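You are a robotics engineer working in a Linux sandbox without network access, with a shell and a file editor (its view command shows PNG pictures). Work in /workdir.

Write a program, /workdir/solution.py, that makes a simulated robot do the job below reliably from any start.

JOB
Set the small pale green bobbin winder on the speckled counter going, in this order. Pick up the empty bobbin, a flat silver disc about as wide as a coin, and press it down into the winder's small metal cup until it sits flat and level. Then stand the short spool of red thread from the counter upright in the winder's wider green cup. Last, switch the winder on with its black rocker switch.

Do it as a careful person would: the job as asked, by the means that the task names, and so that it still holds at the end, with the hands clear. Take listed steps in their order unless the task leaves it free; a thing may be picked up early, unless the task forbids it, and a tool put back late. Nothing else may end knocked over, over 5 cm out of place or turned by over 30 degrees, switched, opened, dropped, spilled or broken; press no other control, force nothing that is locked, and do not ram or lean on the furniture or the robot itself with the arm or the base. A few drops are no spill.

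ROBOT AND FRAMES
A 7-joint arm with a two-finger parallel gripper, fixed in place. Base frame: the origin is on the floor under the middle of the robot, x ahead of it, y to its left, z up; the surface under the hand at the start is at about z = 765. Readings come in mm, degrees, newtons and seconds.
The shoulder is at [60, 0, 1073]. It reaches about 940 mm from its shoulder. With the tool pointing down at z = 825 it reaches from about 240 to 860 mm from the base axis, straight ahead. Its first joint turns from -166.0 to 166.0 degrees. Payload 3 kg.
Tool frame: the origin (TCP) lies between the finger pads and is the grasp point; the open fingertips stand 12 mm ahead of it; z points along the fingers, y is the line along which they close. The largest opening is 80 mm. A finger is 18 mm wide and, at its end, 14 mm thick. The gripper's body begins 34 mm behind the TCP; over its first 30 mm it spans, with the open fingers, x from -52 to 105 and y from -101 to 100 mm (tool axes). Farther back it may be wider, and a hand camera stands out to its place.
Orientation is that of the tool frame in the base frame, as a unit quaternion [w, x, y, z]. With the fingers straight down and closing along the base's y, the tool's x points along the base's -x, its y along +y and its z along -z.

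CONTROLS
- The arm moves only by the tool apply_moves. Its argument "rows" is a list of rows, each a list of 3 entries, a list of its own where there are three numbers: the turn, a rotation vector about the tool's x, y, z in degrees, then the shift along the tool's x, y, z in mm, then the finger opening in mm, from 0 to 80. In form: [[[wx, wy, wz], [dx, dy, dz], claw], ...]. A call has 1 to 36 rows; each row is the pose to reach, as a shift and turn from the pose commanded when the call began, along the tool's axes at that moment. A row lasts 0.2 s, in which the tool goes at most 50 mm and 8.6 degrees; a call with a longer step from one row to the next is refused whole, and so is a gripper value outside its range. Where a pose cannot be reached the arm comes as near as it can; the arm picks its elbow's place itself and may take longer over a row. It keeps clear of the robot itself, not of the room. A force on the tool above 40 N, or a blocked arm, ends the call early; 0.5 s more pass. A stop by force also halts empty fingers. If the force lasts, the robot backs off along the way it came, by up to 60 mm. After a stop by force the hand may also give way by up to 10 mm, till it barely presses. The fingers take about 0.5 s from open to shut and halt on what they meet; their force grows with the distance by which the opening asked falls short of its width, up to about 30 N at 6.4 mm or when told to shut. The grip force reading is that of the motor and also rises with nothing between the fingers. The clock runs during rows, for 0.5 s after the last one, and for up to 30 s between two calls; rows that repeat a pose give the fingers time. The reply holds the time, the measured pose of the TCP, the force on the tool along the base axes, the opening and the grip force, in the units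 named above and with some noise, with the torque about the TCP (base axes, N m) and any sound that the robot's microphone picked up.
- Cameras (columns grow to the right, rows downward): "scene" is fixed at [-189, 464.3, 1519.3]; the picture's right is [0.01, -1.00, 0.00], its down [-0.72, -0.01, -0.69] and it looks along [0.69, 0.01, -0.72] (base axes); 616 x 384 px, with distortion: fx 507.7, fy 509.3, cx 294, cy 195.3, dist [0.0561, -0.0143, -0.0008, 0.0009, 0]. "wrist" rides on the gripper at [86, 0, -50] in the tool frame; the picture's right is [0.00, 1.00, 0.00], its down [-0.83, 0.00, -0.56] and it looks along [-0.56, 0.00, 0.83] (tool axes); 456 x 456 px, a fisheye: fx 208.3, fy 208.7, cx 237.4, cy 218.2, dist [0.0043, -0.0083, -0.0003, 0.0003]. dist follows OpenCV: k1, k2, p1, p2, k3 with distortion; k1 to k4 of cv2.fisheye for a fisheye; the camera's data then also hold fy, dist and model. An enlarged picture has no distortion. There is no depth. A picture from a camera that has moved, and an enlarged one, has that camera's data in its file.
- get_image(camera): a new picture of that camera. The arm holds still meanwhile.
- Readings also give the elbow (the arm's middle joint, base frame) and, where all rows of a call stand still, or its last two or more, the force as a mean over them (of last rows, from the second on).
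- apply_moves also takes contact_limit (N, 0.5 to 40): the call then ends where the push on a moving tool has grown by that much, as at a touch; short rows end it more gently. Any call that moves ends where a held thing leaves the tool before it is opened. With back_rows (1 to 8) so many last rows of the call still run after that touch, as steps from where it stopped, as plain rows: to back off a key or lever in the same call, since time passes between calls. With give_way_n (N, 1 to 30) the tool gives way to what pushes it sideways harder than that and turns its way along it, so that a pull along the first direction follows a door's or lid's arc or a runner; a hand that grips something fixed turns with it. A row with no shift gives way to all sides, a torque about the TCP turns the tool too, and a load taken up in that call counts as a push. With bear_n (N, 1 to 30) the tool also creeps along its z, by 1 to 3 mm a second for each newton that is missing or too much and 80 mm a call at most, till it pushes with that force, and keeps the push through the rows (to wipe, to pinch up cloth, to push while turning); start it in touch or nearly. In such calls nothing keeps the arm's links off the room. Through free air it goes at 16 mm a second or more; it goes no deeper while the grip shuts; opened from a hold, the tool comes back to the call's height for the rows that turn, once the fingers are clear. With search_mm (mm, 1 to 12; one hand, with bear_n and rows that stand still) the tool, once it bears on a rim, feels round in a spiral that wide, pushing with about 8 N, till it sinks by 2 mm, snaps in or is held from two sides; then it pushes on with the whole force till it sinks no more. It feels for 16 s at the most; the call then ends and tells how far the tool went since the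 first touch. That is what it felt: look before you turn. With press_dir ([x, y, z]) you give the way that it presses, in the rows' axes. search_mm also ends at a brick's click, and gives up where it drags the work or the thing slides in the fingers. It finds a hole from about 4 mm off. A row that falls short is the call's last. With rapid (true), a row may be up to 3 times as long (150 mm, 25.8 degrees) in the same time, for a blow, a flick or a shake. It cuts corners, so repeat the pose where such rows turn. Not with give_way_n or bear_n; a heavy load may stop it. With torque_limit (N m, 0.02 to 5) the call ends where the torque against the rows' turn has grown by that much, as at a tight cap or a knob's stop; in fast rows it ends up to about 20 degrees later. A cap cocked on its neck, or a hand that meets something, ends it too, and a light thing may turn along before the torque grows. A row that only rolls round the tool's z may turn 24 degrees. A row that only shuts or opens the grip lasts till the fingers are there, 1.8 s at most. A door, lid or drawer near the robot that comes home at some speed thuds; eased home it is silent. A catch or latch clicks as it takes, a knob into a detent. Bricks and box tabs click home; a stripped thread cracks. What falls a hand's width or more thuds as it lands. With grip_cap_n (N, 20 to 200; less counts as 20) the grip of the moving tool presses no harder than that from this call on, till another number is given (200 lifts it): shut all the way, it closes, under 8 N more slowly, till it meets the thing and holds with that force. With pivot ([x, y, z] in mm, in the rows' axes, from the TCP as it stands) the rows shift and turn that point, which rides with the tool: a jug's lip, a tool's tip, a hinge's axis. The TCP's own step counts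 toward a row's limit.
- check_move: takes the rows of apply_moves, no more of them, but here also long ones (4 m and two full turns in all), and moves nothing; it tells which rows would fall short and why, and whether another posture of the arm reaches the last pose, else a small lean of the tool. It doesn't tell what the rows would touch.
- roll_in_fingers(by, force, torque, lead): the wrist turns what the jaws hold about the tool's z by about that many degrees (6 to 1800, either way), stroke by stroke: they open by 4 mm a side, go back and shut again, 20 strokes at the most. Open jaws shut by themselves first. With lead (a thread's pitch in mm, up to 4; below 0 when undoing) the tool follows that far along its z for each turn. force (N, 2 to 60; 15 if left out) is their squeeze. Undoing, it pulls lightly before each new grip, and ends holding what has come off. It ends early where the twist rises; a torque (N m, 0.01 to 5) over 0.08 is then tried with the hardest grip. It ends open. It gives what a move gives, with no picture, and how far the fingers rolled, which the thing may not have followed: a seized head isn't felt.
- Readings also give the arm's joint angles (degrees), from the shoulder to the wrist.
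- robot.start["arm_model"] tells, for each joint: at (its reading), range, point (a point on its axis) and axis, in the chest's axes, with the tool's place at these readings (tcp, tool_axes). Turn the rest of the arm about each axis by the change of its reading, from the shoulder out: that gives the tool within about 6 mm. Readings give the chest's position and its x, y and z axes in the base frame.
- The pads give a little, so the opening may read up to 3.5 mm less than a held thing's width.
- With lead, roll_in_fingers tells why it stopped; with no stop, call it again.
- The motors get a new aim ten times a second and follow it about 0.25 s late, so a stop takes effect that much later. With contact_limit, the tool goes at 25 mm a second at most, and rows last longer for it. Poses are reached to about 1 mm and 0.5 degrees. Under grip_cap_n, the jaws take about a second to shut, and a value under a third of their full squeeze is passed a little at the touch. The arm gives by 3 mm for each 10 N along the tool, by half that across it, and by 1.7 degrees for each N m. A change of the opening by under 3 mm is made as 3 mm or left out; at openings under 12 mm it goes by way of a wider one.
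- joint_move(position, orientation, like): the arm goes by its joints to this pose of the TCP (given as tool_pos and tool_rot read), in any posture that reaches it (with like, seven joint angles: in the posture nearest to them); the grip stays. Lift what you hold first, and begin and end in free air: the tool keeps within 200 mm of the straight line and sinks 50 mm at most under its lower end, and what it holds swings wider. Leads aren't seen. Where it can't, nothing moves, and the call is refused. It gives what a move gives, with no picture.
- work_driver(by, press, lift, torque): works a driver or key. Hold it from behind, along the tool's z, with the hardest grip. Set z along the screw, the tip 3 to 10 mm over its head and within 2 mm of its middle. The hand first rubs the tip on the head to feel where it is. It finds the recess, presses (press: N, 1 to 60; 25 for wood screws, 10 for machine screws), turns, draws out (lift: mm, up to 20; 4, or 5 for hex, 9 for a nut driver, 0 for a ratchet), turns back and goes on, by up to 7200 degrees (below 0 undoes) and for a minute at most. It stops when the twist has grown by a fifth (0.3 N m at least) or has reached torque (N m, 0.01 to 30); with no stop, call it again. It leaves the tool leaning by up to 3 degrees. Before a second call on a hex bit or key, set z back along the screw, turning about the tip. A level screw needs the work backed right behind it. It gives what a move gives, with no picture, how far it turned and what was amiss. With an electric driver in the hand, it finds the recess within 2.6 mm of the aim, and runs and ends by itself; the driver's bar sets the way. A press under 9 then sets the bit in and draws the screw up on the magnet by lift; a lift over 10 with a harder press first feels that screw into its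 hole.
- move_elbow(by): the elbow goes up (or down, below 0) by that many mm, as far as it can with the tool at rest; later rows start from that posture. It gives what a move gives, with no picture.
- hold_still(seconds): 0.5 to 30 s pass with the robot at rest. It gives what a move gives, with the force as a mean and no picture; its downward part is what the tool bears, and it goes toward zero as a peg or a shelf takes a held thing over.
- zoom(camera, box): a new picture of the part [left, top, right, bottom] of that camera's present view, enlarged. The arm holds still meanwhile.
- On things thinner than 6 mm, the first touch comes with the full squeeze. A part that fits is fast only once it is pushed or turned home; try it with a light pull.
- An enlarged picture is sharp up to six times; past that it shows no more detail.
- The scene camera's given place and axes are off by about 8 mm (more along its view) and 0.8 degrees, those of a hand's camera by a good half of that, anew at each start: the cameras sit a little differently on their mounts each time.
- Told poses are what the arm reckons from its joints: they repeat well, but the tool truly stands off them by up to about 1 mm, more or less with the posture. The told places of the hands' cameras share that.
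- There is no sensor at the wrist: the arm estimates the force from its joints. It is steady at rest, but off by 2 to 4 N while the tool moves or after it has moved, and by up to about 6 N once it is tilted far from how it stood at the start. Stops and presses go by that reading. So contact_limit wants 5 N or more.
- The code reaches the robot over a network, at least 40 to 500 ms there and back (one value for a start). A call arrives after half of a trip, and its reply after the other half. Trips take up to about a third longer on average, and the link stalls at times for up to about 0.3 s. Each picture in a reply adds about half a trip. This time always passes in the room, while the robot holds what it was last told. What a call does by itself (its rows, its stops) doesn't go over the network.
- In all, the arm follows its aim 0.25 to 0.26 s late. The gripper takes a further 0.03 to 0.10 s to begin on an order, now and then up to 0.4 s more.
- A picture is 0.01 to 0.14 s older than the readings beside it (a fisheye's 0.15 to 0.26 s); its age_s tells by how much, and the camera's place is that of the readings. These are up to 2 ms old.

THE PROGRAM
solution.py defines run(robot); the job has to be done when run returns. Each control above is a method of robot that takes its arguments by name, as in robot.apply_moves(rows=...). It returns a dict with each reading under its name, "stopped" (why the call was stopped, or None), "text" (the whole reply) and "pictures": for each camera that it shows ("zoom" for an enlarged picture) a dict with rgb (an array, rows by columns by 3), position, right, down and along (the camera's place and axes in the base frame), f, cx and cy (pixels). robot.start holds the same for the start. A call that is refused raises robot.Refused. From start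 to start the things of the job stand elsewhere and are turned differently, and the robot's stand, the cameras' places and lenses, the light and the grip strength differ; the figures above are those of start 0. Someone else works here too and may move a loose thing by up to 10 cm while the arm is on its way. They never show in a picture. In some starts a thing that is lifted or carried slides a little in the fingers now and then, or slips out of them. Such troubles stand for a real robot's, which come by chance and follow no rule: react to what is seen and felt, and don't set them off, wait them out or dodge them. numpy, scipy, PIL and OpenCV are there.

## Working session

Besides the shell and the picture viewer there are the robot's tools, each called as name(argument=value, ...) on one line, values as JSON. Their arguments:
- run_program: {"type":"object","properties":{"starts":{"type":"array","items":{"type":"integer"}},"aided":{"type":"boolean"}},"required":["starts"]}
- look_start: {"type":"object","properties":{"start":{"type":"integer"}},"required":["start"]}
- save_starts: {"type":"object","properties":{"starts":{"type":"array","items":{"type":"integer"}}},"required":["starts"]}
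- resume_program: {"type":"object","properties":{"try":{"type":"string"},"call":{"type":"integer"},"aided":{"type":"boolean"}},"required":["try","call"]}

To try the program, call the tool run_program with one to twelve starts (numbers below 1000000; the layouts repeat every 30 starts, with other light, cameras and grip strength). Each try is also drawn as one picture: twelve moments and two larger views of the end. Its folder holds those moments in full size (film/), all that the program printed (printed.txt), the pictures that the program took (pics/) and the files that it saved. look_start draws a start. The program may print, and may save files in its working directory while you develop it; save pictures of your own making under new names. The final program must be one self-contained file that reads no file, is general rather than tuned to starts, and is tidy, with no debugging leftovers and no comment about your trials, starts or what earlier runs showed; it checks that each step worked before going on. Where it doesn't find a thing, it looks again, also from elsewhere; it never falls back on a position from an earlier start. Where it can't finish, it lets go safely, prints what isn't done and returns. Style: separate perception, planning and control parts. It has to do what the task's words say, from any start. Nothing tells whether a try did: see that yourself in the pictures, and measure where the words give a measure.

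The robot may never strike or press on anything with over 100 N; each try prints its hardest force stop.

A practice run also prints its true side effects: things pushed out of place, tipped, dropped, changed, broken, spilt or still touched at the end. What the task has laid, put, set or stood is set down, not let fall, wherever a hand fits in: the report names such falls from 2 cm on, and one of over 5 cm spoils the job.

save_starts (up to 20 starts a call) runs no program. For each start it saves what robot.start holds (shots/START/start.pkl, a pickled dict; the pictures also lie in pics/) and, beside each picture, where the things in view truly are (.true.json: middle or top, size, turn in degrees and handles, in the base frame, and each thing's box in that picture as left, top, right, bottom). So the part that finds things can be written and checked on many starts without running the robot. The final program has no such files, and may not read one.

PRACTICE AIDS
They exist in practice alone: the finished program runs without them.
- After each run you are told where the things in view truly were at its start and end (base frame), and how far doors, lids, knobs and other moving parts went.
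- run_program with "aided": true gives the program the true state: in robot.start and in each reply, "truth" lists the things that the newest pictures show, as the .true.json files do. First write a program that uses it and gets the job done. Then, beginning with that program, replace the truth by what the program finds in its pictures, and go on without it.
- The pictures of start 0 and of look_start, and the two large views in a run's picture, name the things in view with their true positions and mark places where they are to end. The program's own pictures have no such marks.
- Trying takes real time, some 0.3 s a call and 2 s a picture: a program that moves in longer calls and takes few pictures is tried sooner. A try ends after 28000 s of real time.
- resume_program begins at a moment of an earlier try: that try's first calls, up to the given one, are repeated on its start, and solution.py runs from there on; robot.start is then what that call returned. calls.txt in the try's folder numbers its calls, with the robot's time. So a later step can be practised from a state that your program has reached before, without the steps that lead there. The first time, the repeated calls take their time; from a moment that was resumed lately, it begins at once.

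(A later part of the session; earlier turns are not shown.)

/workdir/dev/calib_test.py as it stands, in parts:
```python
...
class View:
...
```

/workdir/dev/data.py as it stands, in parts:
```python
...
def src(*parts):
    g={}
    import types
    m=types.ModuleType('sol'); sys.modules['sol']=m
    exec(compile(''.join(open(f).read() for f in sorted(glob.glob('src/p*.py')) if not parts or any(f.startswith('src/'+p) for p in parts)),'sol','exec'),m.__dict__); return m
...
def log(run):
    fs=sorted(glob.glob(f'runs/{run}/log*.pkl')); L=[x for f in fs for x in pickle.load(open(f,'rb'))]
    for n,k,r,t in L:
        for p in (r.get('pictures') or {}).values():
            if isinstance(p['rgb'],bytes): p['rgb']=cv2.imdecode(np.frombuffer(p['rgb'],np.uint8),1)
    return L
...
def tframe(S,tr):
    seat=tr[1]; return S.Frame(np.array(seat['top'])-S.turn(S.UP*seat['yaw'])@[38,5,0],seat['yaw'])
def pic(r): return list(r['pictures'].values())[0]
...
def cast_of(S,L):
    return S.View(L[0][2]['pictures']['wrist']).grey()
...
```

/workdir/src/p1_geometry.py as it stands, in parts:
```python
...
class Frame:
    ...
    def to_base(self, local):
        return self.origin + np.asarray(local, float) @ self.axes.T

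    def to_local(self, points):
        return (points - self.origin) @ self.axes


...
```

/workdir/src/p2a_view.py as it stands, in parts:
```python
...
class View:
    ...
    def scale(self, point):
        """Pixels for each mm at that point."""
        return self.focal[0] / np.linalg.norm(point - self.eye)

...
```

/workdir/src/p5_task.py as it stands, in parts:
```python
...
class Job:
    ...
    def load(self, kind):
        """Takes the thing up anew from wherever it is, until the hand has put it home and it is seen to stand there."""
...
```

```bash
cd /workdir && cat src/p0_head.py src/p1_geometry.py src/p1b_things.py src/p2a_view.py; cat dev/data.py; cat dev/trace.py
```

```text
"""Load the bobbin winder and switch it on: bobbin into the metal cup, red spool into the green cup, rocker to "I".

Parts: geometry, perception (pictures -> places), planning (places -> hand poses and routes),
control (poses -> robot calls) and the job itself.  Lengths are in mm, angles in degrees.
"""
import heapq
import itertools
from dataclasses import dataclass, replace
from functools import cached_property

import cv2
import numpy as np
from scipy.optimize import least_squares, minimize
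from scipy.spatial.transform import Rotation

UP = np.array([0.0, 0.0, 1.0])
COUNTER_Z = 765.0
FINGERTIP = 12.0


# ======================================================================================================
# Geometry
# ======================================================================================================

def unit(v):
    return v / np.linalg.norm(v, axis=-1, keepdims=True)


def wrap(angle):
    return (angle + 180.0) % 360.0 - 180.0


def heading(v):
    return float(np.degrees(np.arctan2(v[1], v[0])))


def level(yaw):
    """The horizontal unit vector with that heading."""
    return np.array([np.cos(np.radians(yaw)), np.sin(np.radians(yaw)), 0.0])


def turn(rotvec):
    return cv2.Rodrigues(np.radians(np.asarray(rotvec, float)))[0]


def at_height(p, z):
    return np.array([p[0], p[1], z], float)


def apart(p, q):
    """Horizontal distance."""
    return float(np.hypot(p[0] - q[0], p[1] - q[1]))


class Frame:
    """An upright frame whose origin lies on the counter."""

    def __init__(self, origin, yaw=0.0):
        self.origin, self.yaw, self.axes = at_height(origin, COUNTER_Z), yaw, turn(UP * yaw)

    def to_base(self, local):
        return self.origin + np.asarray(local, float) @ self.axes.T

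    def to_local(self, points):
        return (points - self.origin) @ self.axes


@dataclass(frozen=True, eq=False)
class Pose:
    """A hand pose with the fingers closing horizontally.

    yaw is the heading of the tool's x (the camera's side), not wrapped, so that it follows the last joint.
    pitch leans the fingers from straight down; above zero it lifts the camera's side.
    """
    p: np.ndarray
    yaw: float
    pitch: float = 0.0

    @property
    def axes(self):
        x = level(self.yaw)
        return np.column_stack([x, np.cross(-UP, x), -UP]) @ turn([0.0, self.pitch, 0.0])

    def shifted(self, by):
        return replace(self, p=self.p + by)

    def towards(self, other, part):
        return Pose(self.p + part * (other.p - self.p), self.yaw + part * (other.yaw - self.yaw),
                    self.pitch + part * (other.pitch - self.pitch))

    def steps_to(self, other, shift, angle):
        """Poses from here (left out) to the other pose, at most that shift and angle apart."""
        swing = np.hypot(other.yaw - self.yaw, other.pitch - self.pitch)
        count = max(1, int(np.ceil(max(np.linalg.norm(other.p - self.p) / shift, swing / angle))))
        return [self.towards(other, k / count) for k in range(1, count + 1)]


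def steps_through(poses, shift, angle):
    return [step for a, b in zip(poses, poses[1:]) for step in a.steps_to(b, shift, angle)]


def circles(centres, axes, rings, count):
    """Points on rings, given as (height along the axis, radius), round each centre: (..., ring, point, 3)."""
    across = unit(np.cross(axes, (0.81, 0.53, -0.25)))
    angles = np.linspace(0, 2 * np.pi, count, endpoint=False)
    local = np.array([np.column_stack([r * np.cos(angles), r * np.sin(angles), np.full(count, z)]) for z, r in rings])
    frames = np.stack([across, np.cross(axes, across), axes], axis=-2)
    return centres[..., None, None, :] + local @ frames[..., None, :, :]


def lattice(*ticks):
    """All combinations of the ticks, one in each row."""
    return np.stack(np.meshgrid(*ticks, indexing="ij"), axis=-1).reshape(-1, len(ticks)).astype(float)


def around(reach, step):
    count = int(round(reach / step))
    return np.arange(-count, count + 1) * step


# ======================================================================================================
# The things of the job
# ======================================================================================================

@dataclass(frozen=True, eq=False)
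class Cup:
    """A holder on the winder, in the winder's frame (x to its right, y to its back, z from the counter)."""
    x: float
    y: float
    floor: float
    rim: float
    inner: float
    outer: float

    def at(self, z):
        return np.array([self.x, self.y, z])


@dataclass(frozen=True, eq=False)
class Kind:
    """A round thing: its size, the cup it belongs in, and how much of its foot the fingertips leave free."""
    name: str
    radius: float
    height: float
    cup: Cup = None
    free_foot: float = 0.0

    @property
    def opening(self):
        """How wide the fingers open to let it go."""
        return 2 * self.radius + 14.0

    @property
    def diagonal(self):
        return float(np.hypot(2 * self.radius, self.height))

    @property
    def safe_lean(self):
        """From this lean it still settles on its foot when it is let go."""
        return float(np.degrees(np.arctan2(2 * self.radius, self.height))) - 10.0


@dataclass(frozen=True, eq=False)
class Thing:
    """A round thing somewhere; its axis runs from its foot to its top."""
    kind: Kind
    centre: np.ndarray
    axis: np.ndarray

    @property
    def foot(self):
        return self.centre - self.axis * self.kind.height / 2

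    @property
    def tilt(self):
        return float(np.degrees(np.arccos(np.clip(self.axis[2], -1, 1))))

    @property
    def askew(self):
        """For a thing in the tool's frame: whether the fingers close on it otherwise than straight across."""
        return abs(self.axis[1]) > 0.26

    @property
    def lowest(self):
        return float(self.surface()[:, 2].min())

    def lean(self, yaw):
        """How far its foot is swung toward that heading, in the sense of a hand's pitch."""
        return float(np.degrees(np.arctan2(-self.axis @ level(yaw), self.axis[2])))

    def met_from(self, yaw):
        """A bobbin's ends are alike: as its top counts the one that a hand with that heading would turn up."""
        return replace(self, axis=-self.axis) if self.kind is BOBBIN and self.lean(yaw) > 60 else self

    def surface(self):
        half, radius = self.kind.height / 2, self.kind.radius
        return circles(self.centre, self.axis, [(z, radius) for z in (-half, 0, half)], 12).reshape(-1, 3)

    def seen_from(self, pose):
        return replace(self, centre=(self.centre - pose.p) @ pose.axes, axis=self.axis @ pose.axes)

    def carried_by(self, pose):
        return replace(self, centre=pose.p + pose.axes @ self.centre, axis=pose.axes @ self.axis)


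METAL_CUP = Cup(38.0, 5.0, floor=46.0, rim=50.0, inner=12.5, outer=14.0)
GREEN_CUP = Cup(-35.0, 10.0, floor=43.0, rim=58.0, inner=16.0, outer=19.0)
BOBBIN = Kind("bobbin", 10.3, 11.7, METAL_CUP, free_foot=5.2)
SPOOL = Kind("red spool", 14.0, 42.0, GREEN_CUP, free_foot=16.6)
TEAL_SPOOL = Kind("teal spool", 14.0, 42.0)
WINDER_HALF, WINDER_TOP = np.array([65.0, 45.0]), 43.0
ROCKER_ON_END, LAMP = np.array([0.0, -33.0, 52.0]), np.array([40.0, -45.0, 20.0])


# ======================================================================================================
# Perception: cameras
# ======================================================================================================

class View:
    """One picture with its camera's geometry.

    mount corrects the camera's given place: three shifts and three turns in its own axes. cast is its tint of grey.
    """

    def __init__(self, picture, mount=(0.0,) * 6, cast=(0.0, 0.0)):
        axes = Rotation.from_matrix(np.column_stack([picture[k] for k in ("right", "down", "along")])).as_matrix()
        self.rgb, self.cast = picture["rgb"], cast
        self.eye, self.axes = picture["position"] + axes @ mount[:3], axes @ turn(mount[3:])
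        self.focal = np.array([picture["f"], picture.get("fy", picture["f"])])
        self.middle = np.array([picture["cx"], picture["cy"]])
        self.size = np.array(self.rgb.shape[1::-1])
        self.fisheye = picture.get("model") == "fisheye"
        self.lens = np.asarray(picture.get("dist", (0.0, 0.0)))[:4 if self.fisheye else 2]

    def stretch(self, radius):
        return np.polyval([*self.lens[::-1], 1.0], radius ** 2)

    def project(self, points):
        local = (points - self.eye) @ self.axes
        off = np.hypot(local[..., 0], local[..., 1]) + 1e-9
        radius = np.arctan2(off, local[..., 2])
        if not self.fisheye:
            radius = np.tan(np.minimum(radius, 1.05))
        return local[..., :2] * (radius * self.stretch(radius) / off)[..., None] * self.focal + self.middle

    def rays(self, pixels):
        flat = (np.asarray(pixels, float) - self.middle) / self.focal
        radius = seen = np.linalg.norm(flat, axis=-1, keepdims=True) + 1e-9
        for _ in range(4):
            radius = seen / self.stretch(radius)
        angle = radius if self.fisheye else np.arctan(radius)
        return np.concatenate([flat * np.sin(angle) / seen, np.cos(angle)], axis=-1) @ self.axes.T

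    def on_level(self, pixels, z):
        rays = self.rays(pixels)
        return self.eye + rays * ((z - self.eye[2]) / np.minimum(rays[..., 2:], -1e-3))

    def scale(self, point):
        """Pixels for each mm at that point."""
        return self.focal[0] / np.linalg.norm(point - self.eye)

    def shows(self, points, border=0.0):
        pixels = self.project(points)
        inside = np.all((pixels >= border) & (pixels <= self.size - 1 - border), axis=-1)
        return inside & (np.linalg.norm(pixels - self.middle, axis=-1) < 222 - border) if self.fisheye else inside

    def sample(self, image, points):
        """The values of an image that matches this picture, where the points appear."""
        pixels = self.project(points).astype(np.float32)
        rows = pixels.reshape(-1, pixels.shape[-2], 2)
        values = np.concatenate([cv2.remap(image, rows[k:k + 30000], None, cv2.INTER_LINEAR)
                                 for k in range(0, len(rows), 30000)])
        return values.reshape(pixels.shape[:-1] + image.shape[2:])

    @cached_property
    def tint(self):
        """Red and blue against green on a log scale, with the camera's cast taken out."""
        logs = np.log(cv2.GaussianBlur(self.rgb.astype(np.float32), (0, 0), 0.7) + 4.0)
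        return logs[..., ::2] - logs[..., 1:2] - np.float32(self.cast)

    def grey(self):
        """The tint of the picture's grey and white things."""
        brightest = self.rgb.max(axis=2)
        return np.median(self.tint[(brightest > 60) & (brightest < 245) & (abs(self.tint).max(axis=2) < 0.25)], axis=0)

    def likeness(self, colour):
        """From 0 to 1, how much each pixel has the colour, given as (tint, tolerance of the hue)."""
        tint, tolerance = np.float32(colour[0]), colour[1]
        along, across = self.tint @ tint / (tint @ tint), self.tint @ (tint[::-1] * (1, -1)) / (tint @ tint)
        pure = np.clip(3.0 - 2.0 * abs(across) / (tolerance * np.maximum(along, 0.3)), 0, 1)
        return (np.clip((along - 0.3) / 0.3, 0, 1) * pure * (self.rgb.max(axis=2) > 22)).astype(np.float32)

    def blobs(self, colour, z):
        """Patches of the colour as (middle, area in mm2), as if they lay level at that height; the largest first."""
        count, _, stats, middles = cv2.connectedComponentsWithStats(np.uint8(self.likeness(colour) > 0.5))
        found = []
        for pixels, middle in zip(stats[1:, cv2.CC_STAT_AREA], middles[1:]):
            if pixels >= 4 and self.rays(middle)[2] < -0.25:
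                point, right, down = self.on_level(middle + np.array([(0, 0), (1, 0), (0, 1)]), z)
                found.append((point, pixels * abs(np.cross(right - point, down - point)[2])))
        return sorted(found, key=lambda blob: -blob[1])
import pickle,json,glob,sys,time,numpy as np,cv2
sys.path.insert(0,'dev')
from mont import mont
def src(*parts):
    g={}
    import types
    m=types.ModuleType('sol'); sys.modules['sol']=m
    exec(compile(''.join(open(f).read() for f in sorted(glob.glob('src/p*.py')) if not parts or any(f.startswith('src/'+p) for p in parts)),'sol','exec'),m.__dict__); return m
def shot(k):
    s=pickle.load(open(f'shots/{k}/start.pkl','rb')); s['truth']=json.load(open(f'shots/{k}/pics/000_scene.true.json'))['things']; return s
def log(run):
    fs=sorted(glob.glob(f'runs/{run}/log*.pkl')); L=[x for f in fs for x in pickle.load(open(f,'rb'))]
    for n,k,r,t in L:
        for p in (r.get('pictures') or {}).values():
            if isinstance(p['rgb'],bytes): p['rgb']=cv2.imdecode(np.frombuffer(p['rgb'],np.uint8),1)
    return L
RUNS=['006_start21']+['007_start%d'%k for k in(0,1,2,3,4,5,6,8)]
def tframe(S,tr):
    seat=tr[1]; return S.Frame(np.array(seat['top'])-S.turn(S.UP*seat['yaw'])@[38,5,0],seat['yaw'])
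def pic(r): return list(r['pictures'].values())[0]
import os
def mount_of(S,run,L=None):
    f=f'runs/{run}/mount.npy'
    if not os.path.exists(f):
        L=L or log(run); F=tframe(S,L[0][2]['truth'])
        np.save(f,S.calibrate([r['pictures']['wrist'] for n,k,r,t in L if 'wrist' in r.get('pictures',{})][:8],F))
    return np.load(f)
def cast_of(S,L):
    return S.View(L[0][2]['pictures']['wrist']).grey()
def overlay(v,pts,centre=None,half=None,size=400):
    """pts: (rings,N,3)"""
    im=v.rgb[...,::-1].copy(); u0=np.zeros(2); k=size/456
    if centre is not None:
        h=half*v.scale(centre); u0=v.project(centre)-h; k=size/(2*h)
    im=cv2.warpAffine(im,np.array([[k,0,-k*u0[0]],[0,k,-k*u0[1]]]),(size,size),flags=cv2.INTER_CUBIC)
    for u in ((v.project(pts.reshape(-1,3))-u0)*k): cv2.circle(im,(int(u[0]*16),int(u[1]*16)),16,(0,255,255),-1,cv2.LINE_AA,4)
    return im
def saved(run,name):
    p=json.load(open(f'runs/{run}/pics/{name}.json')); p={k:(np.array(v) if isinstance(v,list) else v) for k,v in p.items()}
    p['rgb']=cv2.imread(f'runs/{run}/pics/{name}.png')[...,::-1].copy(); return p

# ---- development tracing
import pickle as _pk, time as _tm, traceback as _tb
_LOG=[]; _OUT=[]; _ST={'tag':'','truth':None,'F':None,'t':0}
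def _say(*a): _OUT.append('%5.1f '%_ST['t']+' '.join(str(x) for x in a))
def _loc(p): return (_ST['F'] or _ST['job'].world.winder).to_local(np.array(p,float)).round(1).tolist()
def _tr(kind):
    t=_ST['truth']
    if not t or kind not in(BOBBIN,SPOOL): return ''
    x=_ST.get(kind)
    if not x: return ''
    return ' TRUE %s tilt %s'%(_loc(x['centre']),x['tilt'])
def _fmt(x):
    if isinstance(x,Thing):
        if np.linalg.norm(x.centre)<150:
            y=x.carried_by(_ST['job'].arm.measured_pose); return 'load%s lean %.1f at %s'%(x.centre.round(1).tolist(),y.lean(_ST['job'].arm.pose.yaw),_loc(y.centre))+_tr(x.kind)
        return '%s %s tilt %.0f hd %.0f'%(x.kind.name,_loc(x.centre),x.tilt,heading(x.axis)-_ST['job'].world.winder.yaw)+_tr(x.kind)
    if isinstance(x,Plan): return 'plan %s cost %.0f yaw %.0f pitch %.0f top %.0f'%(_loc(x.pose.p),x.cost,x.pose.yaw-_ST['job'].world.winder.yaw,x.pose.pitch,max([p.p[2] for p in x.route or [x.pose]])-765)
    if isinstance(x,Frame): return 'frame %s %.1f'%(_loc(x.origin),x.yaw-(_ST['F'].yaw if _ST['F'] else 0))
    if isinstance(x,np.ndarray) and x.shape==(3,): return str(_loc(x))
    if isinstance(x,np.ndarray): return str(x.round(2).tolist())
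    if isinstance(x,(tuple,list)): return '('+', '.join(_fmt(y) for y in x)+')'
    if isinstance(x,(float,np.floating)): return '%.2f'%x
    return str(x)
class _Rec:
    def __init__(s,robot): s._r=robot; s.start=robot.start; s.Refused=robot.Refused; _LOG.append(('start',{},robot.start,'')); s.see(robot.start)
    def see(s,r):
        t=r.get('truth'); _ST['t']=r.get('time_s',_ST['t'])
        if t:
            if _ST['F'] is None: _ST['F']=Frame(np.array(t[1]['top'])-turn(UP*t[1]['yaw'])@[38,5,0],t[1]['yaw'])
            _ST['truth']=t
            for k,x in enumerate(t[:3]):
                if x['name']=='empty bobbin': _ST[BOBBIN]=x
                if x['name']=='thread spool' and k and t[k-1]['name'].endswith('seat'): _ST[SPOOL]=x
    def __getattr__(s,n):
        f=getattr(s._r,n)
        def call(**k):
            r=f(**k); _LOG.append((n,k,r,_ST['tag'])); s.see(r)
            if n=='apply_moves' and (r['stopped'] or 'heard' in r['text'] or 'short' in r['text']):
                _say('  #%d'%(len(_LOG)-1),'stop:',(r['stopped'] or '')[:62],_loc(r['tool_pos']),'w',r['gripper_width'],[l for l in r['text'].splitlines() if l.startswith('heard') or 'short' in l])
            return r
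        return call
def _wrap(owner,name,show=True,tag=True):
    f=getattr(owner,name) if owner else globals()[name]
    def g(*a,**k):
        old=_ST['tag']
        if tag: _ST['tag']=old+'/'+name+''.join(':'+x.name.split()[-1] for x in a if isinstance(x,Kind))
        t=_tm.process_time()
        try: r=f(*a,**k)
        finally: _ST['tag']=old
        if show: _say('#%d'%(len(_LOG)-1),old.split('/')[-1]+'.'+name,'->',_fmt(r),'(%.0fs)'%(_tm.process_time()-t) if _tm.process_time()-t>3 else '')
        return r
    setattr(owner,name,g) if owner else globals().__setitem__(name,g)
for _n in('survey','load','pick_up','insert','set_down','let_go','count_seated','switch_on','look_into_cup','withdraw','examine'): _wrap(Job,_n,_n in('insert','count_seated','examine'))
for _n in('take_hints','rough_winder','exact_winder','winder_at','inspect','scan','load','lamp','bobbin_is_level'): _wrap(Eyes,_n)
_wrap(None,'bobbin_in_cup')
_tb0=tumbled_bobbin
def tumbled_bobbin(views,*a):
    r=_tb0(views,*a)
    if len(a)==1: _say('  joint n%d'%len(views),_fmt(r))
    return r
for _n in('insertion','set_down','switch_press'): _wrap(Planner,_n)
_wrap(None,'calibrate'); _wrap(None,'find_landmark')
_grasp=Planner.grasp
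def _g(self,*thing):
    r=_grasp(self,*thing)
    if isinstance(self.arm,Arm): _say('grasp ->',_fmt(r))
    return r
Planner.grasp=_g
_wrap(Planner,'elbow_swing')
_td=Arm.touch_down
def _t(self,z,force):
    _td(self,z,force); _say('#%d'%(len(_LOG)-1),'touch dz %.1f'%(self.position[2]-z-5),'xy err',(self.position-self.pose.p)[:2].round(1),'joints',self.joints.round())
Arm.touch_down=_t
_ji=Job.__init__
def _j(self,robot): _ji(self,robot); _ST['job']=self
Job.__init__=_j
def _save():
    import os
    out=[]
    for i,(n,k,r,t) in enumerate(_LOG):
        r=dict(r)
        if r.get('pictures'):
            r['pictures']={c:dict(p) for c,p in r['pictures'].items()}
            for p in r['pictures'].values(): p['rgb']=cv2.imencode('.png',p['rgb'])[1].tobytes()
        out.append((n,k,r,t))
    for j in range(0,len(out),80): _pk.dump(out[j:j+80],open('log%02d.pkl'%(j//80),'wb'))
_run=run
def run(robot):
    rec=_Rec(robot)
    try: _run(rec)
    except Exception: _say(_tb.format_exc()); print(_tb.format_exc()[-600:])
    finally:
        _save(); open('trace.txt','w').write('\n'.join(_OUT)+'\n'); np.save('mount.npy',_ST['job'].eyes.mount)
```

```bash
cd /workdir && cat > dev/e8.py <<'EOF'
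from data import *
S=src()
run='053_start171'; L=log(run); mount=np.load(f'runs/{run}/mount.npy'); cast=cast_of(S,L)
F=tframe(S,L[0][2]['truth'])
ims=[];views=[]
for i in range(443,452):
    n,k,r,t=L[i]
    if n=='zoom':
        v=S.View(pic(r),mount,cast); views.append(v)
        b=[x for x in r['truth'] if x['name']=='empty bobbin']
        print(i,t,F.to_local(v.eye).round(),v.scale(F.to_base((-9,-243,10))).round(1),b)
        ims.append(cv2.resize(v.rgb[...,::-1],(456,456)))
cv2.imwrite('v.png',np.hstack(ims))
pickle.dump(views,open('/tmp/views.pkl','wb')) if 0 else None
EOF
cd /workdir && python dev/e8.py; sed -n 1,142p src/p2b_find.py
```

```text
445 /load:bobbin/examine [  15. -163.  145.] 5.7 [{'name': 'empty bobbin', 'centre': [239.0, 563.0, 775.0], 'size': [21.0, 21.0, 12.0], 'yaw': 5.0, 'tilt': 90, 'foot_top_z': [761.0, 788.0]}]
447 /load:bobbin/examine [  74. -220.  145.] 5.6 [{'name': 'empty bobbin', 'centre': [239.0, 563.0, 775.0], 'size': [21.0, 21.0, 12.0], 'yaw': 5.0, 'tilt': 90, 'foot_top_z': [761.0, 788.0]}]
449 /load:bobbin/examine [  54. -299.  146.] 5.6 [{'name': 'empty bobbin', 'centre': [239.0, 563.0, 775.0], 'size': [21.0, 21.0, 12.0], 'yaw': 5.0, 'tilt': 90, 'foot_top_z': [761.0, 788.0]}]
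451 /load:bobbin/examine [ -25. -322.  145.] 5.7 [{'name': 'empty bobbin', 'centre': [239.0, 563.0, 775.0], 'size': [21.0, 21.0, 12.0], 'yaw': 5.0, 'tilt': 90, 'foot_top_z': [761.0, 788.0]}]


# ======================================================================================================
# Perception: things
# ======================================================================================================

PALE_GREEN, RED, TEAL = ((-0.10, -0.22), 0.4), ((0.62, -0.05), 0.3), ((-0.55, 0.02), 0.15)
PINK, ORANGE = ((0.44, 0.14), 0.2), ((0.45, -0.42), 0.3)


def climb(score, start, steps):
    """The parameters near the start with the highest score, and that score."""
    start, steps = np.asarray(start, float), np.asarray(steps, float)
    result = minimize(lambda x: -score(start + x * steps), np.zeros(len(start)), method="Nelder-Mead",
                      options={"initial_simplex": np.eye(len(start) + 1, len(start), -1), "xatol": 0.02, "fatol": 1e-3})
    return start + result.x * steps, -float(result.fun)


def find_winder(view):
    """The winder's frame and a score (a good one is over 1.3), by its green outline, its rocker and its metal cup."""
    green = cv2.GaussianBlur(view.likeness(PALE_GREEN), (0, 0), 1.0)
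    sides = np.linspace(-0.8, 0.8, 5)
    edge = np.vstack([lattice(sides, (-1, 1)), lattice((-1, 1), sides)])
    outlines = [np.column_stack([edge * (WINDER_HALF + grow), np.full(20, z)]) for grow in (-7, 5) for z in (12, 38)]
    marks = [lattice((-4, 4), np.linspace(-34, -16, 5), (52,)), circles(METAL_CUP.at(49), UP, [(0, 9)], 10)[0]]
    model = np.vstack(outlines + marks)

    def score(places):
        cos, sin = np.cos(np.radians(places[:, 2:])), np.sin(np.radians(places[:, 2:]))
        x, y, z = model.T
        points = np.stack([places[:, :1] + cos * x - sin * y, places[:, 1:2] + sin * x + cos * y,
                           COUNTER_Z + z + 0 * cos], axis=-1)
        seen = view.sample(green, points).reshape(-1, 5, 20)
        inside, outside = seen[:, :2].min(axis=1).mean(axis=1), seen[:, 2:4].min(axis=1).mean(axis=1)
        return (inside - outside) * (2.0 - seen[:, 4].mean(axis=1))

    best = (None, 0.0)
    for middle, _ in [blob for blob in view.blobs(PALE_GREEN, COUNTER_Z + 32) if 3000 < blob[1] < 45000][:4]:
        places = lattice(middle[0] + around(28, 4), middle[1] + around(28, 4), heading(middle) - 90 + around(78, 6))
        place, value = climb(lambda place: score(place[None])[0], places[score(places).argmax()], (3, 3, 4))
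        best = max(best, (Frame(place, place[2]), value), key=lambda found: found[1])
    return best


class Edges:
    """Scores how well circles in space lie on the sharp edges of a picture, whatever their contrast."""

    def __init__(self, view, blur=1.4):
        logs = np.log(view.rgb.astype(np.float32) + 12.0)
        crisp = cv2.GaussianBlur(logs, (0, 0), blur) - cv2.GaussianBlur(logs, (0, 0), 2 * blur)
        gx, gy = cv2.Sobel(crisp, -1, 1, 0), cv2.Sobel(crisp, -1, 0, 1)
        xx, yy, xy = (gx * gx).sum(axis=2), (gy * gy).sum(axis=2), (gx * gy).sum(axis=2)
        floor = 4.0 * np.median((xx + yy)[view.rgb.max(axis=2) > 15]) + 1e-6
        self.view, self.field = view, np.dstack([yy - xx, -2 * xy]) / (xx + yy + floor)[..., None]

    def fit(self, centres, axes, rings, count=40, curved=False):
        """For each centre and axis, the sum over the rings of the share that runs along an edge.

        The first ring is the rim of a solid disc: what it hides of lower rings doesn't count.
        With curved, neither does what straight edges would give to a ring that is seen from the side.
        """
        scores, eye, (top, radius) = [], self.view.eye, rings[0]
        lower = np.array([z < top for z, _ in rings])
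        for k in range(0, len(centres), 4000):
            centre, axis = centres[k:k + 4000], axes if axes.ndim == 1 else axes[k:k + 4000]
            points = circles(centre, axis, rings, count)
            pixels = self.view.project(points).astype(np.float32)
            tx, ty = np.moveaxis(np.roll(pixels, 1, axis=2) - np.roll(pixels, -1, axis=2), -1, 0)
            field = cv2.remap(self.field, pixels.reshape(len(pixels), -1, 2), None, cv2.INTER_LINEAR)
            field = field.reshape(pixels.shape)
            course = np.stack([tx * tx - ty * ty, 2 * tx * ty], axis=-1) / (tx * tx + ty * ty + 1e-9)[..., None]
            along = np.einsum("...k,...k", field, course - course.mean(axis=2, keepdims=True) if curved else course)
            disc, normal = (centre + top * axis - eye)[:, None, None], axis[..., None, None, :]
            rays = points[:, lower] - eye
            crossing = rays * (disc * normal).sum(axis=3, keepdims=True) / (rays * normal).sum(axis=3, keepdims=True)
            along[:, lower] *= np.linalg.norm(crossing - disc, axis=3) > radius + 0.5
            scores.append(along.mean(axis=2).sum(axis=1))
        return np.concatenate(scores)


def find_level(view, rings, near, reach):
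    """The place at the height of near, within reach of it, where level rings fit best, and its score."""
    step = max(1.5 / view.scale(near), reach / 40)
    places = near + lattice(around(reach, step), around(reach, step), (0,))
    rough = places[Edges(view, max(1.4, 0.9 * step * view.scale(near))).fit(places, UP, rings).argmax()]
    edges = Edges(view)
    places = rough + lattice(around(step, step / 4), around(step, step / 4), (0,))
    rough = places[edges.fit(places, UP, rings).argmax()]
    place, score = climb(lambda xy: edges.fit(at_height(xy, near[2])[None], UP, rings, 80)[0], rough[:2], (0.3, 0.3))
    return at_height(place, near[2]), score


def patch_shift(patch, window):
    """How far from the middle of a square window the patch lies in it, to a part of a pixel; or None."""
    likeness = cv2.matchTemplate(window, patch, cv2.TM_CCOEFF_NORMED)
    peak, reach = np.array(np.unravel_index(likeness.argmax(), likeness.shape)), len(likeness) // 2
    if not (likeness.max() > 0.8 and 0 < peak.min() and peak.max() < 2 * reach):
        return None
    top = likeness[peak[0] - 1:peak[0] + 2, peak[1] - 1:peak[1] + 2]
    twist = (top[2, 2] + top[0, 0] - top[0, 2] - top[2, 0]) / 4
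    bend = [[top[0, 1] + top[2, 1] - 2 * top[1, 1], twist], [twist, top[1, 0] + top[1, 2] - 2 * top[1, 1]]]
    return peak - reach - np.linalg.solve(bend, [(top[2, 1] - top[0, 1]) / 2, (top[1, 2] - top[1, 0]) / 2])


def calibrate(pictures, bench):
    """The correction of the hand camera's mount that makes the counter's speckles agree between the pictures."""
    xs, ys, half = np.arange(-170.0, 190.0), np.arange(-410.0, 150.0), 16
    grid = bench.to_base(lattice(xs, ys, (0,))).reshape(len(xs), len(ys), 3)
    beside_winder = (abs(xs)[:, None] > 80) | (abs(ys) > 70)

    def speckles(view):
        logs = np.log(view.sample(view.rgb, grid).mean(axis=2, dtype=np.float32) + 5.0)
        usable = view.shows(grid, 15) & (view.project(grid)[..., 1] < view.middle[1] + 47) & beside_winder
        usable &= unit(view.eye - grid)[..., 2] > 0.6
        return (cv2.GaussianBlur(logs, (0, 0), 1.2) - cv2.GaussianBlur(logs, (0, 0), 5),
                cv2.erode(np.uint8(usable), np.ones((2 * half + 3,) * 2), borderValue=0))

    def matches(views, reach):
        maps, wide, found = [speckles(view) for view in views], half + reach, []
        spots = lattice(range(wide, len(xs) - wide, 22), range(wide, len(ys) - wide, 22)).astype(int)
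        for a, b in itertools.combinations(range(len(views)), 2):
            for i, j in spots[(maps[a][1] & maps[b][1])[tuple(spots.T)] > 0]:
                shift = patch_shift(maps[a][0][i - half:i + half + 1, j - half:j + half + 1],
                                    maps[b][0][i - wide:i + wide + 1, j - wide:j + wide + 1])
                if shift is not None:
                    found.append((a, *views[a].project(grid[i, j]),
                                  b, *views[b].project(grid[i, j] + bench.axes[:, :2] @ shift)))
        return np.reshape(found, (-1, 2, 3))

    def mismatch(mount, pairs):
        points = np.zeros(pairs.shape)
        for k, picture in enumerate(pictures):
            mine = pairs[..., 0] == k
            points[mine] = View(picture, mount).on_level(pairs[mine, 1:], COUNTER_Z)
        return np.r_[(points[:, 0, :2] - points[:, 1, :2]).ravel(), 0.01 * mount]

    mount = np.zeros(6)
    for reach in (22, 3):
        pairs = matches([View(picture, mount) for picture in pictures], reach)
        result = least_squares(mismatch, mount, loss="soft_l1", f_scale=0.3, args=(pairs,))
        mount = result.x
    return mount if len(pairs) >= 30 and np.median(abs(result.fun)) < 0.6 else None
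```

View /workdir/v.png

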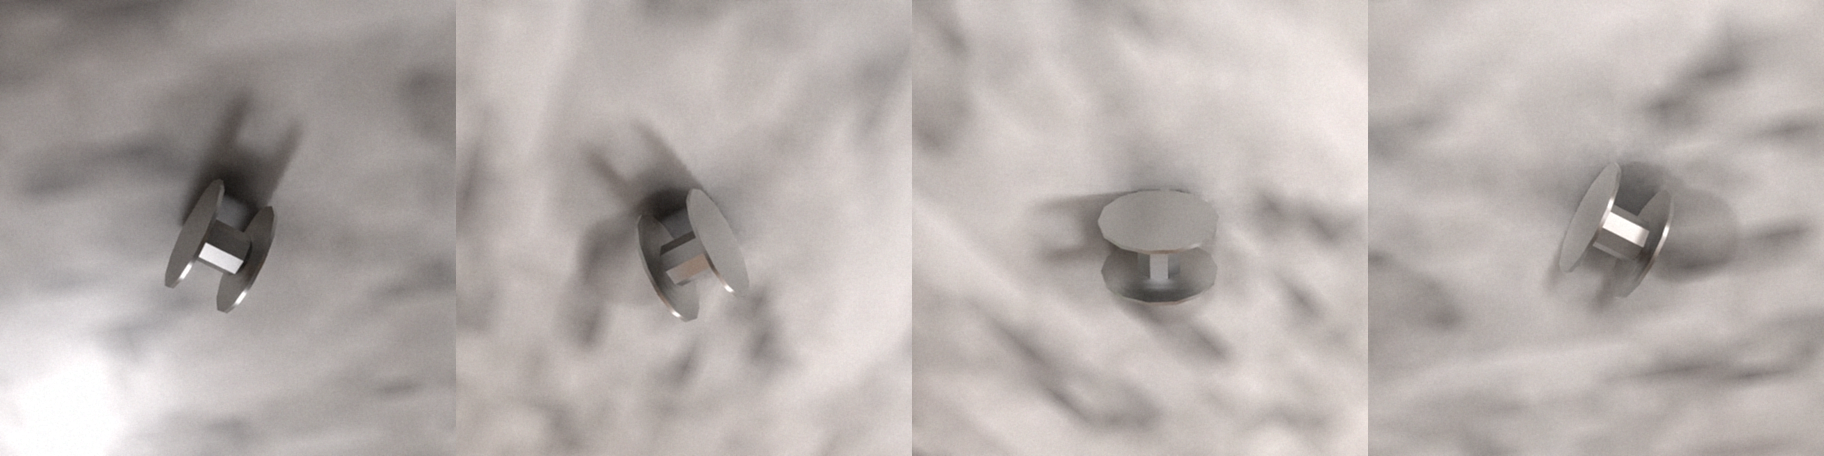

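```bash
cd /workdir && grep -n "def ground_near" -A12 src/p3_planning.py; cat dev/edge7.py | head -70; ls dev; ls runs | tail -70 | tr '\n' ' '
```

```text
93:    def ground_near(self, place, reach):
94-        """Points within reach of a place on which a small thing may rest."""
95-        points = place + lattice(around(reach, 1.5), around(reach, 1.5), (0,))
96-        return np.column_stack([points[:, :2], self.support(points)])
97-
98-    def in_work_area(self, points, from_front=0.0):
99-        x, y = np.moveaxis(self.winder.to_local(points)[..., :2], -1, 0)
100-        free = (abs(x) < 400) & (from_front - 440 < y) & (y < 130)
101-        for solid in self.appliances or []:
102-            if solid.low[2] == 0:
103-                free &= solid.beside_and_height(points)[0] > 0
104-        return free
105-
from edge3 import *
def one(g):
    o=D[g['ks'][0]]; w=world(S,o); vs=[view(S,D[k]) for k in g['ks'][:4]]; t=time.time()
    if not(w.at_cup(S.METAL_CUP,g['p']) and S.apart(g['p'],o['b'])<15): return ''
    th,sc=S.tumbled_bobbin(vs,w.ground_near(g['p'],13.5))
    ang=np.degrees(np.arccos(S.unit(vs[0].eye-g['p'])@S.unit(vs[1].eye-g['p'])))
    return '%s #%d n%d between %.0f true %s tilt %.0f | %s tilt %.0f sc %.2f\n'%(g['run'],o['i'],len(vs),ang,w.winder.to_local(o['b']).round(1),o['tilt'],w.winder.to_local(th.centre).round(1),th.tilt,sc)
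with Pool(2) as P: print(''.join(P.map(one,groups(),1)))
after.sh
aided.py
base.py
bobtest.py
bobtest2.py
bobtest3.py
bobtest4.py
bobtest5.py
bobtest6.py
bobtest7.py
bobviews.pkl
bv.py
calib_test.py
calls.py
coll.py
cupdata.py
cuptest.py
cupview.py
data.py
e8.py
ed2.py
ed3.py
ed4.py
ed5.py
edge1.pkl
edge1.py
edge2.py
edge3.py
edge4.py
edge5.py
edge6.py
edge7.py
edgetest.py
examtest.py
exp_a.py
exp_edge.py
exp_posture.py
exp_search.py
exp_swivel.py
exp_x.py
gather.py
geo1.py
geo2.py
geo3.py
handmap.py
handmap2.py
heldtest.py
kin.py
loadtest.py
mc.py
mc2.py
mkscn.py
mont.py
moved.py
neartest.py
pick.py
pics.py
plantest.py
rec.py
resume.py
rim.py
rim2.py
ring.py
scn.py
settle.py
settle2.py
show.py
show_edge.py
sounds.py
spooltest.py
spottest.py
starts.py
sub.py
sum.py
t14.py
t150.py
t4.py
t5.py
tidy1.py
tiltdata.pkl
tiltdata.py
tilttest.py
tmp.py
tr.sh
trace.py
tumbtest.py
zoff.py
041_start165 041_start166 041_start167 041_start168 041_start169 041_start170 042_start161 042_start169 043_start161 044_start161 045_start161 046_start60 046_start61 046_start62 046_start63 046_start64 046_start65 046_start66 046_start67 046_start68 046_start69 047_start70 047_start71 047_start72 047_start73 047_start74 047_start75 047_start76 047_start77 047_start78 047_start79 048_start70 048_start80 048_start81 048_start82 048_start83 048_start84 048_start85 048_start86 049_start33 049_start40 049_start43 049_start49 049_start51 049_start81 050_start171 050_start172 050_start173 050_start174 050_start175 050_start176 050_start177 050_start178 050_start179 050_start180 051_start181 051_start182 051_start183 051_start184 051_start185 051_start186 051_start187 051_start188 051_start189 051_start190 052_start186 053_start171 053_start186 053_start189 053_start190 
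```

```bash
cd /workdir && cat src/p3_planning.py src/p4_control.py
```

```text
# ======================================================================================================
# Planning
# ======================================================================================================

class Solid:
    """An upright box in a frame, widened all round by a radius."""

    def __init__(self, frame, xs, ys, zs, radius=0.0):
        self.frame, self.radius = frame, radius
        self.low, self.high = np.array([xs, ys, zs], float).T

    def beside_and_height(self, points):
        local = self.frame.to_local(points)
        x, y = (np.maximum(self.low[k] - local[..., k], local[..., k] - self.high[k]) for k in (0, 1))
        beside = np.hypot(np.maximum(x, 0), np.maximum(y, 0)) + np.minimum(np.maximum(x, y), 0)
        return beside - self.radius, local[..., 2]

    def distance(self, points):
        beside, z = self.beside_and_height(points)
        over = np.maximum(self.low[2] - z, z - self.high[2])
        return np.hypot(np.maximum(beside, 0), np.maximum(over, 0)) + np.minimum(np.maximum(beside, over), 0)

    def lift_to_clear(self, points, reach):
        """How far each point has to rise to be out of that reach of the solid."""
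        beside, z = self.beside_and_height(points)
        over = np.sqrt(np.maximum(reach ** 2 - np.maximum(beside, 0) ** 2, 0))
        return np.where((beside < reach) & (z > self.low[2] - over), np.maximum(self.high[2] + over - z, 0), 0)


class World:
    """What has been seen so far: the winder's frame, the appliances beside it and the loose things."""
    TALLEST = 320.0
    MAST = Solid(Frame((-165.0, 185.0)), (0, 0), (0, 0), (0, 900), 25)

    def __init__(self, winder):
        self.winder, self.things, self.appliances = winder, {}, None

    def note(self, kind, thing):
        """Keeps where a thing is; with None, forgets it."""
        self.things.pop(kind, None)
        if thing is not None:
            self.things[kind] = thing

    def place_appliances(self, handwheel, button):
        """The sewing machine is known by its handwheel, the laminator by its button; both stand along the counter."""
        self.appliances = []
        if handwheel is not None:
            at = Frame(handwheel, self.winder.yaw)
            self.appliances += [
                Solid(at, (-412, -7), (-116, 140), (0, 74)), Solid(at, (-412, -14), (-66, 65), (0, 285)),
                Solid(at, (-14, 13), (-39, 39), (182, 258)), Solid(at, (-104, -50), (-89, -65), (123, 177)),
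                Solid(at, (-122, -122), (10, 10), (0, 328), 25)]
        if button is not None:
            at = Frame(button, self.winder.yaw)
            self.appliances += [Solid(at, (-22, 298), (-69, 51), (0, 97)), Solid(at, (13, 263), (-269, 251), (0, 34))]

    def solids(self, *without):
        """Everything to keep off. Until the appliances are placed, so is all space in which they might stand.

        The mast of the robot's stand counts only from then on, since the arm may begin right beside it.
        """
        at, wide = self.winder, (-2000, 2000)
        groups = {
            "counter": [Solid(at, wide, wide, (-500, self.TALLEST if self.appliances is None else 0))],
            "wall": [Solid(at, wide, (185, 900), (0, 900)), Solid(at, (270, 2000), (80, 900), (360, 900))],
            "appliances": [] if self.appliances is None else [*self.appliances, self.MAST],
            "winder": [Solid(at, (-57, 57), (-37, 37), (0, WINDER_TOP), 8), Solid(at, (-7, 7), (-37, -13), (0, 54)),
                       Solid(at, (0, 0), (30, 30), (0, 58), 3),
                       *(Solid(at, (cup.x,) * 2, (cup.y,) * 2, (0, cup.rim), cup.outer)
                         for cup in (METAL_CUP, GREEN_CUP))],
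            "cord": [Solid(at, (0, 0), (45, 90), (0, 24), 5),
                     Solid(Frame(at.to_base((2, 90, 0)), at.yaw + 68), (0, 110), (0, 0), (0, 18), 5)]}
        for kind, thing in self.things.items():
            along, top = kind.height / 2 * np.hypot(*thing.axis[:2]), thing.surface()[:, 2].max() - COUNTER_Z
            frame = Frame(thing.centre, heading(thing.axis))
            groups[kind] = [Solid(frame, (-along, along), (0, 0), (0, top), kind.radius)]
        return [solid for name, group in groups.items() if name not in without for solid in group]

    def at_cup(self, cup, points, reach=22.0):
        return np.linalg.norm(self.winder.to_local(points)[..., :2] - (cup.x, cup.y), axis=-1) < reach

    def bobbin_at_cup(self, thing):
        return thing.kind is BOBBIN and self.at_cup(METAL_CUP, thing.centre)

    def support(self, points):
        """The height at which a small thing comes to rest under each point."""
        on_winder = np.all(abs(self.winder.to_local(points)[..., :2]) < WINDER_HALF, axis=-1)
        return COUNTER_Z + np.select([self.at_cup(METAL_CUP, points, 3.5), self.at_cup(METAL_CUP, points), on_winder],
                                     [METAL_CUP.floor, (METAL_CUP.floor + METAL_CUP.rim) / 2, WINDER_TOP], 0.0)

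    def ground_near(self, place, reach):
        """Points within reach of a place on which a small thing may rest."""
        points = place + lattice(around(reach, 1.5), around(reach, 1.5), (0,))
        return np.column_stack([points[:, :2], self.support(points)])

    def in_work_area(self, points, from_front=0.0):
        x, y = np.moveaxis(self.winder.to_local(points)[..., :2], -1, 0)
        free = (abs(x) < 400) & (from_front - 440 < y) & (y < 130)
        for solid in self.appliances or []:
            if solid.low[2] == 0:
                free &= solid.beside_and_height(points)[0] > 0
        return free

    def in_sight(self, point, view):
        """Whether the view looks down on that point, with nothing known in between that would hide a bobbin."""
        line, solids = np.linspace(point, view.eye, 80), self.solids(BOBBIN, "counter", "wall", "cord")
        return unit(view.eye - point)[2] > 0.27 and all(solid.distance(line).min() > -4 for solid in solids)

    def home(self, kind):
        """The middle of the thing when it stands in its cup."""
        return self.winder.to_base(kind.cup.at(kind.cup.floor + kind.height / 2))

    def seats(self, thing):
        """Whether there is a thing and it stands in its cup."""
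        if thing is None:
            return False
        kind, cup = thing.kind, thing.kind.cup
        off = self.winder.to_local(thing.foot) - cup.at(cup.floor)
        return thing.tilt < 8 and np.hypot(*off[:2]) < cup.inner - kind.radius + 1.3 and abs(off[2]) < 3.5


def box_balls(xs, ys, zs, spacing=15.0):
    """Points (balls of no radius) all over the surface of a box."""
    ticks = [np.linspace(a, b, int(np.ceil(abs(b - a) / spacing)) + 1) for a, b in (xs, ys, zs)]
    grid = np.array(list(itertools.product(*ticks)))
    outer = np.any([np.isin(grid[:, k], (t[0], t[-1])) for k, t in enumerate(ticks)], axis=0)
    return np.column_stack([grid[outer], np.zeros(outer.sum())])


HAND_BALLS = np.vstack([
    box_balls((-22, 22), (-101, 101), (-34, -60)), box_balls((-32, 32), (-102, 102), (-62, -104), 22),
    box_balls((-53, -32), (-22, 22), (-48, -96)), box_balls((74, 107), (-15, 15), (-42, -80)),
    [[x, 0, z, 9] for x, z in ((35, -100), (50, -92), (65, -82))],
    [[0, y, -128, 28] for y in (-45, -70)], [[0, y, -115, 12] for y in (55, 75, 92)],
    [[0, 0, z, 48] for z in (-130, -160, -190, -220, -245)]])


def finger_balls(opening):
    """The fingers, and the space between them through which they close."""
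    half = opening / 2
    fingers = [box_balls(xs, (side * half, side * (half + thick)), zs, 9)
               for side in (-1, 1) for xs, thick, zs in (((-9, 9), 14, (-6, 12)), ((-11, 11), 26, (-34, -14)))]
    return np.vstack([*fingers, box_balls((-9, 9), (-half, half), (0, 0), 9)])


def tip_drop(pitch):
    """How far the lowest edge of the fingertips hangs under the TCP."""
    return FINGERTIP * np.cos(np.radians(pitch)) + 9.0 * abs(np.sin(np.radians(pitch)))


def riding(balls, poses):
    """Where balls that ride on the tool are at each pose."""
    return np.array([pose.p + balls[:, :3] @ pose.axes.T for pose in poses])


def gap(balls, poses, solids):
    """For each pose, the least distance from the balls on the tool to the solids."""
    points = riding(balls, poses)
    return np.min([(solid.distance(points) - balls[:, 3]).min(axis=1) for solid in solids], axis=0)


class ArmModel:
    """Predicts the arm's posture along a route, assuming that the joints move as little as they can."""
    FOREARM = np.array([  # across the wrist, along the forearm, radius
        (0, 0, 56), (45, 0, 54), (80, 0, 54), (90, -50, 42), (85, -95, 42), (70, -140, 44), (35, -185, 54),
        (0, -225, 58), (0, -290, 58)], float)
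    LEAST_ELBOW_BEND = 48.0

    def __init__(self, start):
        model, chest = start["arm_model"], np.array(start["chest position"])
        self.at, self.limits = np.array(model["at"]), np.array(model["range"])
        self.points, self.joint_axes = np.array(model["point"]) + chest, unit(np.array(model["axis"]))
        self.tcp, self.tool_axes = np.array(model["tcp"]) + chest, np.array(model["tool_axes"]).T
        self.shoulder = self.points[1]
        self.limits[3, 0] = self.LEAST_ELBOW_BEND

    def forward(self, joints):
        rotation, shift, points, axes = np.eye(3), np.zeros(3), [], []
        for point, axis, angle in zip(self.points, self.joint_axes, joints - self.at):
            points.append(rotation @ point + shift)
            axes.append(rotation @ axis)
            step = turn(axis * angle)
            shift, rotation = shift + rotation @ (point - step @ point), rotation @ step
        return rotation @ self.tcp + shift, rotation @ self.tool_axes, np.array(points), np.array(axes)

    @staticmethod
    def jacobian(tcp, points, axes):
        return np.vstack([np.cross(axes, tcp - points).T / 1000, axes.T])

    def swung(self, joints, pose, third):
        """The posture for the same pose with the elbow swung round until the third joint has that angle."""
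        for _ in range(60):
            tcp, _, points, axes = self.forward(joints)
            idle = np.linalg.svd(self.jacobian(tcp, points, axes))[2][-1]
            step = np.clip((third - joints[2]) / (idle[2] + 1e-9), -4.0, 4.0)
            joints = self.follow(joints + idle * step, [pose])[0]
        return joints

    def follow(self, joints, poses):
        """Returns the last joints, the forearm's balls all along, and the least room to a joint's limit."""
        balls, room = [], np.inf
        for pose in poses:
            target = pose.axes
            for _ in range(2):
                tcp, tool, points, axes = self.forward(joints)
                jacobian = self.jacobian(tcp, points, axes)
                error = np.r_[(pose.p - tcp) / 1000, cv2.Rodrigues(target @ tool.T)[0].ravel()]
                step = jacobian.T @ np.linalg.solve(jacobian @ jacobian.T + 1e-4 * np.eye(6), error)
                joints = joints + np.degrees(step)
            centres = points[5] + self.FOREARM[:, :2] @ axes[[5, 4]]
            balls.append(np.column_stack([centres, self.FOREARM[:, 2]]))
            slack = np.minimum(joints - self.limits[:, 0], self.limits[:, 1] - joints).min()
            room = min(room, slack if np.linalg.norm(error[:3]) < 0.01 else -90.0)
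        return joints, np.array(balls), room


# ======================================================================================================
# Control
# ======================================================================================================

class Arm:
    """Turns hand poses into calls, and keeps track of the pose that the robot was last told."""
    ROW_TIME, ROW_TURN, MOST_ROWS = 0.2, 8.0, 34

    def __init__(self, robot):
        self.robot, self.reading = robot, robot.start
        self.opening = round(self.width)
        self.pose = Pose(self.position, self.joints[0] - self.joints[6] + 180.0)
        self.adopt_reading()

    @property
    def position(self):
        return np.array(self.reading["tool_pos"])

    @property
    def joints(self):
        return np.array(self.reading["joint angles"])

    @property
    def width(self):
        return self.reading["gripper_width"]

    @property
    def measured(self):
        return self.position, Rotation.from_quat(np.roll(self.reading["tool_rot"], -1)).as_matrix()

    @property
    def measured_pose(self):
        p, axes = self.measured
        yaw = self.pose.yaw + wrap(heading(axes[:, 1]) + 90.0 - self.pose.yaw)
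        return Pose(p, yaw, float(np.degrees(np.arctan2(axes[:, 2] @ level(yaw), -axes[2, 2]))))

    def holds(self, load):
        kind = load.kind
        sizes = (2 * kind.radius, kind.height, kind.diagonal) if load.askew else (2 * kind.radius,)
        return min(sizes) - 4.0 < self.width < max(sizes) + 2.5

    def adopt_reading(self):
        self.pose, self.aim_axes = self.measured_pose, self.measured[1]

    def rows(self, poses):
        return [[np.degrees(Rotation.from_matrix(self.aim_axes.T @ pose.axes).as_rotvec()).tolist(),
                 ((pose.p - self.pose.p) @ self.aim_axes).tolist(), float(self.opening)] for pose in poses]

    def can_follow(self, poses):
        return "short" not in self.robot.check_move(rows=self.rows(poses))["text"]

    def send(self, poses, **guards):
        """One call with a row for each pose. Tells whether it ran to its end."""
        self.reading = self.robot.apply_moves(rows=self.rows(poses), **guards)
        stopped = self.reading["stopped"]
        if stopped:
            poses = sorted(steps_through([self.pose, *poses], 0.25, 0.25),
                           key=lambda pose: -np.linalg.norm(pose.p - self.position))
        self.pose, self.aim_axes = poses[-1], poses[-1].axes
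        may_lean = guards and not stopped  # A hand that pushes on something stands off its aim, which still holds.
        short = not may_lean and len(self.pose.steps_to(self.measured_pose, 5.0, 5.0)) > 1
        if short or (stopped and "row's line" not in stopped):
            self.adopt_reading()
        return not (stopped or short)

    def follow(self, path, speed=220.0, **guards):
        """Moves through the poses at that speed. Tells whether it got to the last."""
        fine = steps_through([self.pose, *path], 1.0, 0.4)
        rows, last = [], self.pose
        for pose, after in zip(fine, fine[1:]):
            if (np.linalg.norm(after.p - last.p) > speed * self.ROW_TIME
                    or np.hypot(after.yaw - last.yaw, after.pitch - last.pitch) > self.ROW_TURN):
                rows.append(pose)
                last = pose
        rows.append(fine[-1])
        while rows:
            count = next((k for k, pose in enumerate(rows)
                          if k >= self.MOST_ROWS or abs(pose.yaw - self.pose.yaw) > 150), len(rows))
            chunk, rows = rows[:count], rows[count:]
            if not self.send(chunk if rows else chunk + chunk[-1:], **guards):
                return False
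        return True

    def go_by_joints(self, pose, like):
        """Takes the pose in a posture like these joint angles. Tells whether the robot found a way."""
        orientation = np.roll(Rotation.from_matrix(pose.axes).as_quat(), 1).tolist()
        try:
            self.reading = self.robot.joint_move(position=pose.p.tolist(), orientation=orientation, like=list(like))
        except self.robot.Refused:
            return False
        self.pose = pose
        self.adopt_reading()
        return True

    def swing_elbow(self, joints):
        """Takes a posture near these joint angles, asking for more while it falls short. The hand keeps its pose."""
        before, pose = self.joints, self.measured_pose
        for part in (1.0, 1.5, 2.0, 2.6):
            if (self.joints - before) @ (joints - before) < 0.8 * (joints - before) @ (joints - before):
                self.go_by_joints(pose, before + part * (joints - before))

    def trim(self):
        """Makes up for what the hand stands beside its aim."""
        aim = self.pose.p
        for _ in range(2):
            if apart(aim, self.position) > 0.5:
                self.send([self.pose.shifted(at_height(aim - self.position, 0.0))] * 2)

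    def rise(self, by, speed=120.0):
        return self.follow([self.pose.shifted(UP * by)], speed)

    def touch_down(self, z, force):
        """Lowers the hand slowly until it pushes with about that force or has reached that height, and eases off."""
        if self.follow([replace(self.pose, p=at_height(self.pose.p, z))], 10.0, contact_limit=force):
            self.send([replace(self.pose, p=at_height(self.pose.p, self.position[2]))] * 2)

    def grip(self, opening):
        self.opening = opening
        self.send([self.pose] * 3)
```

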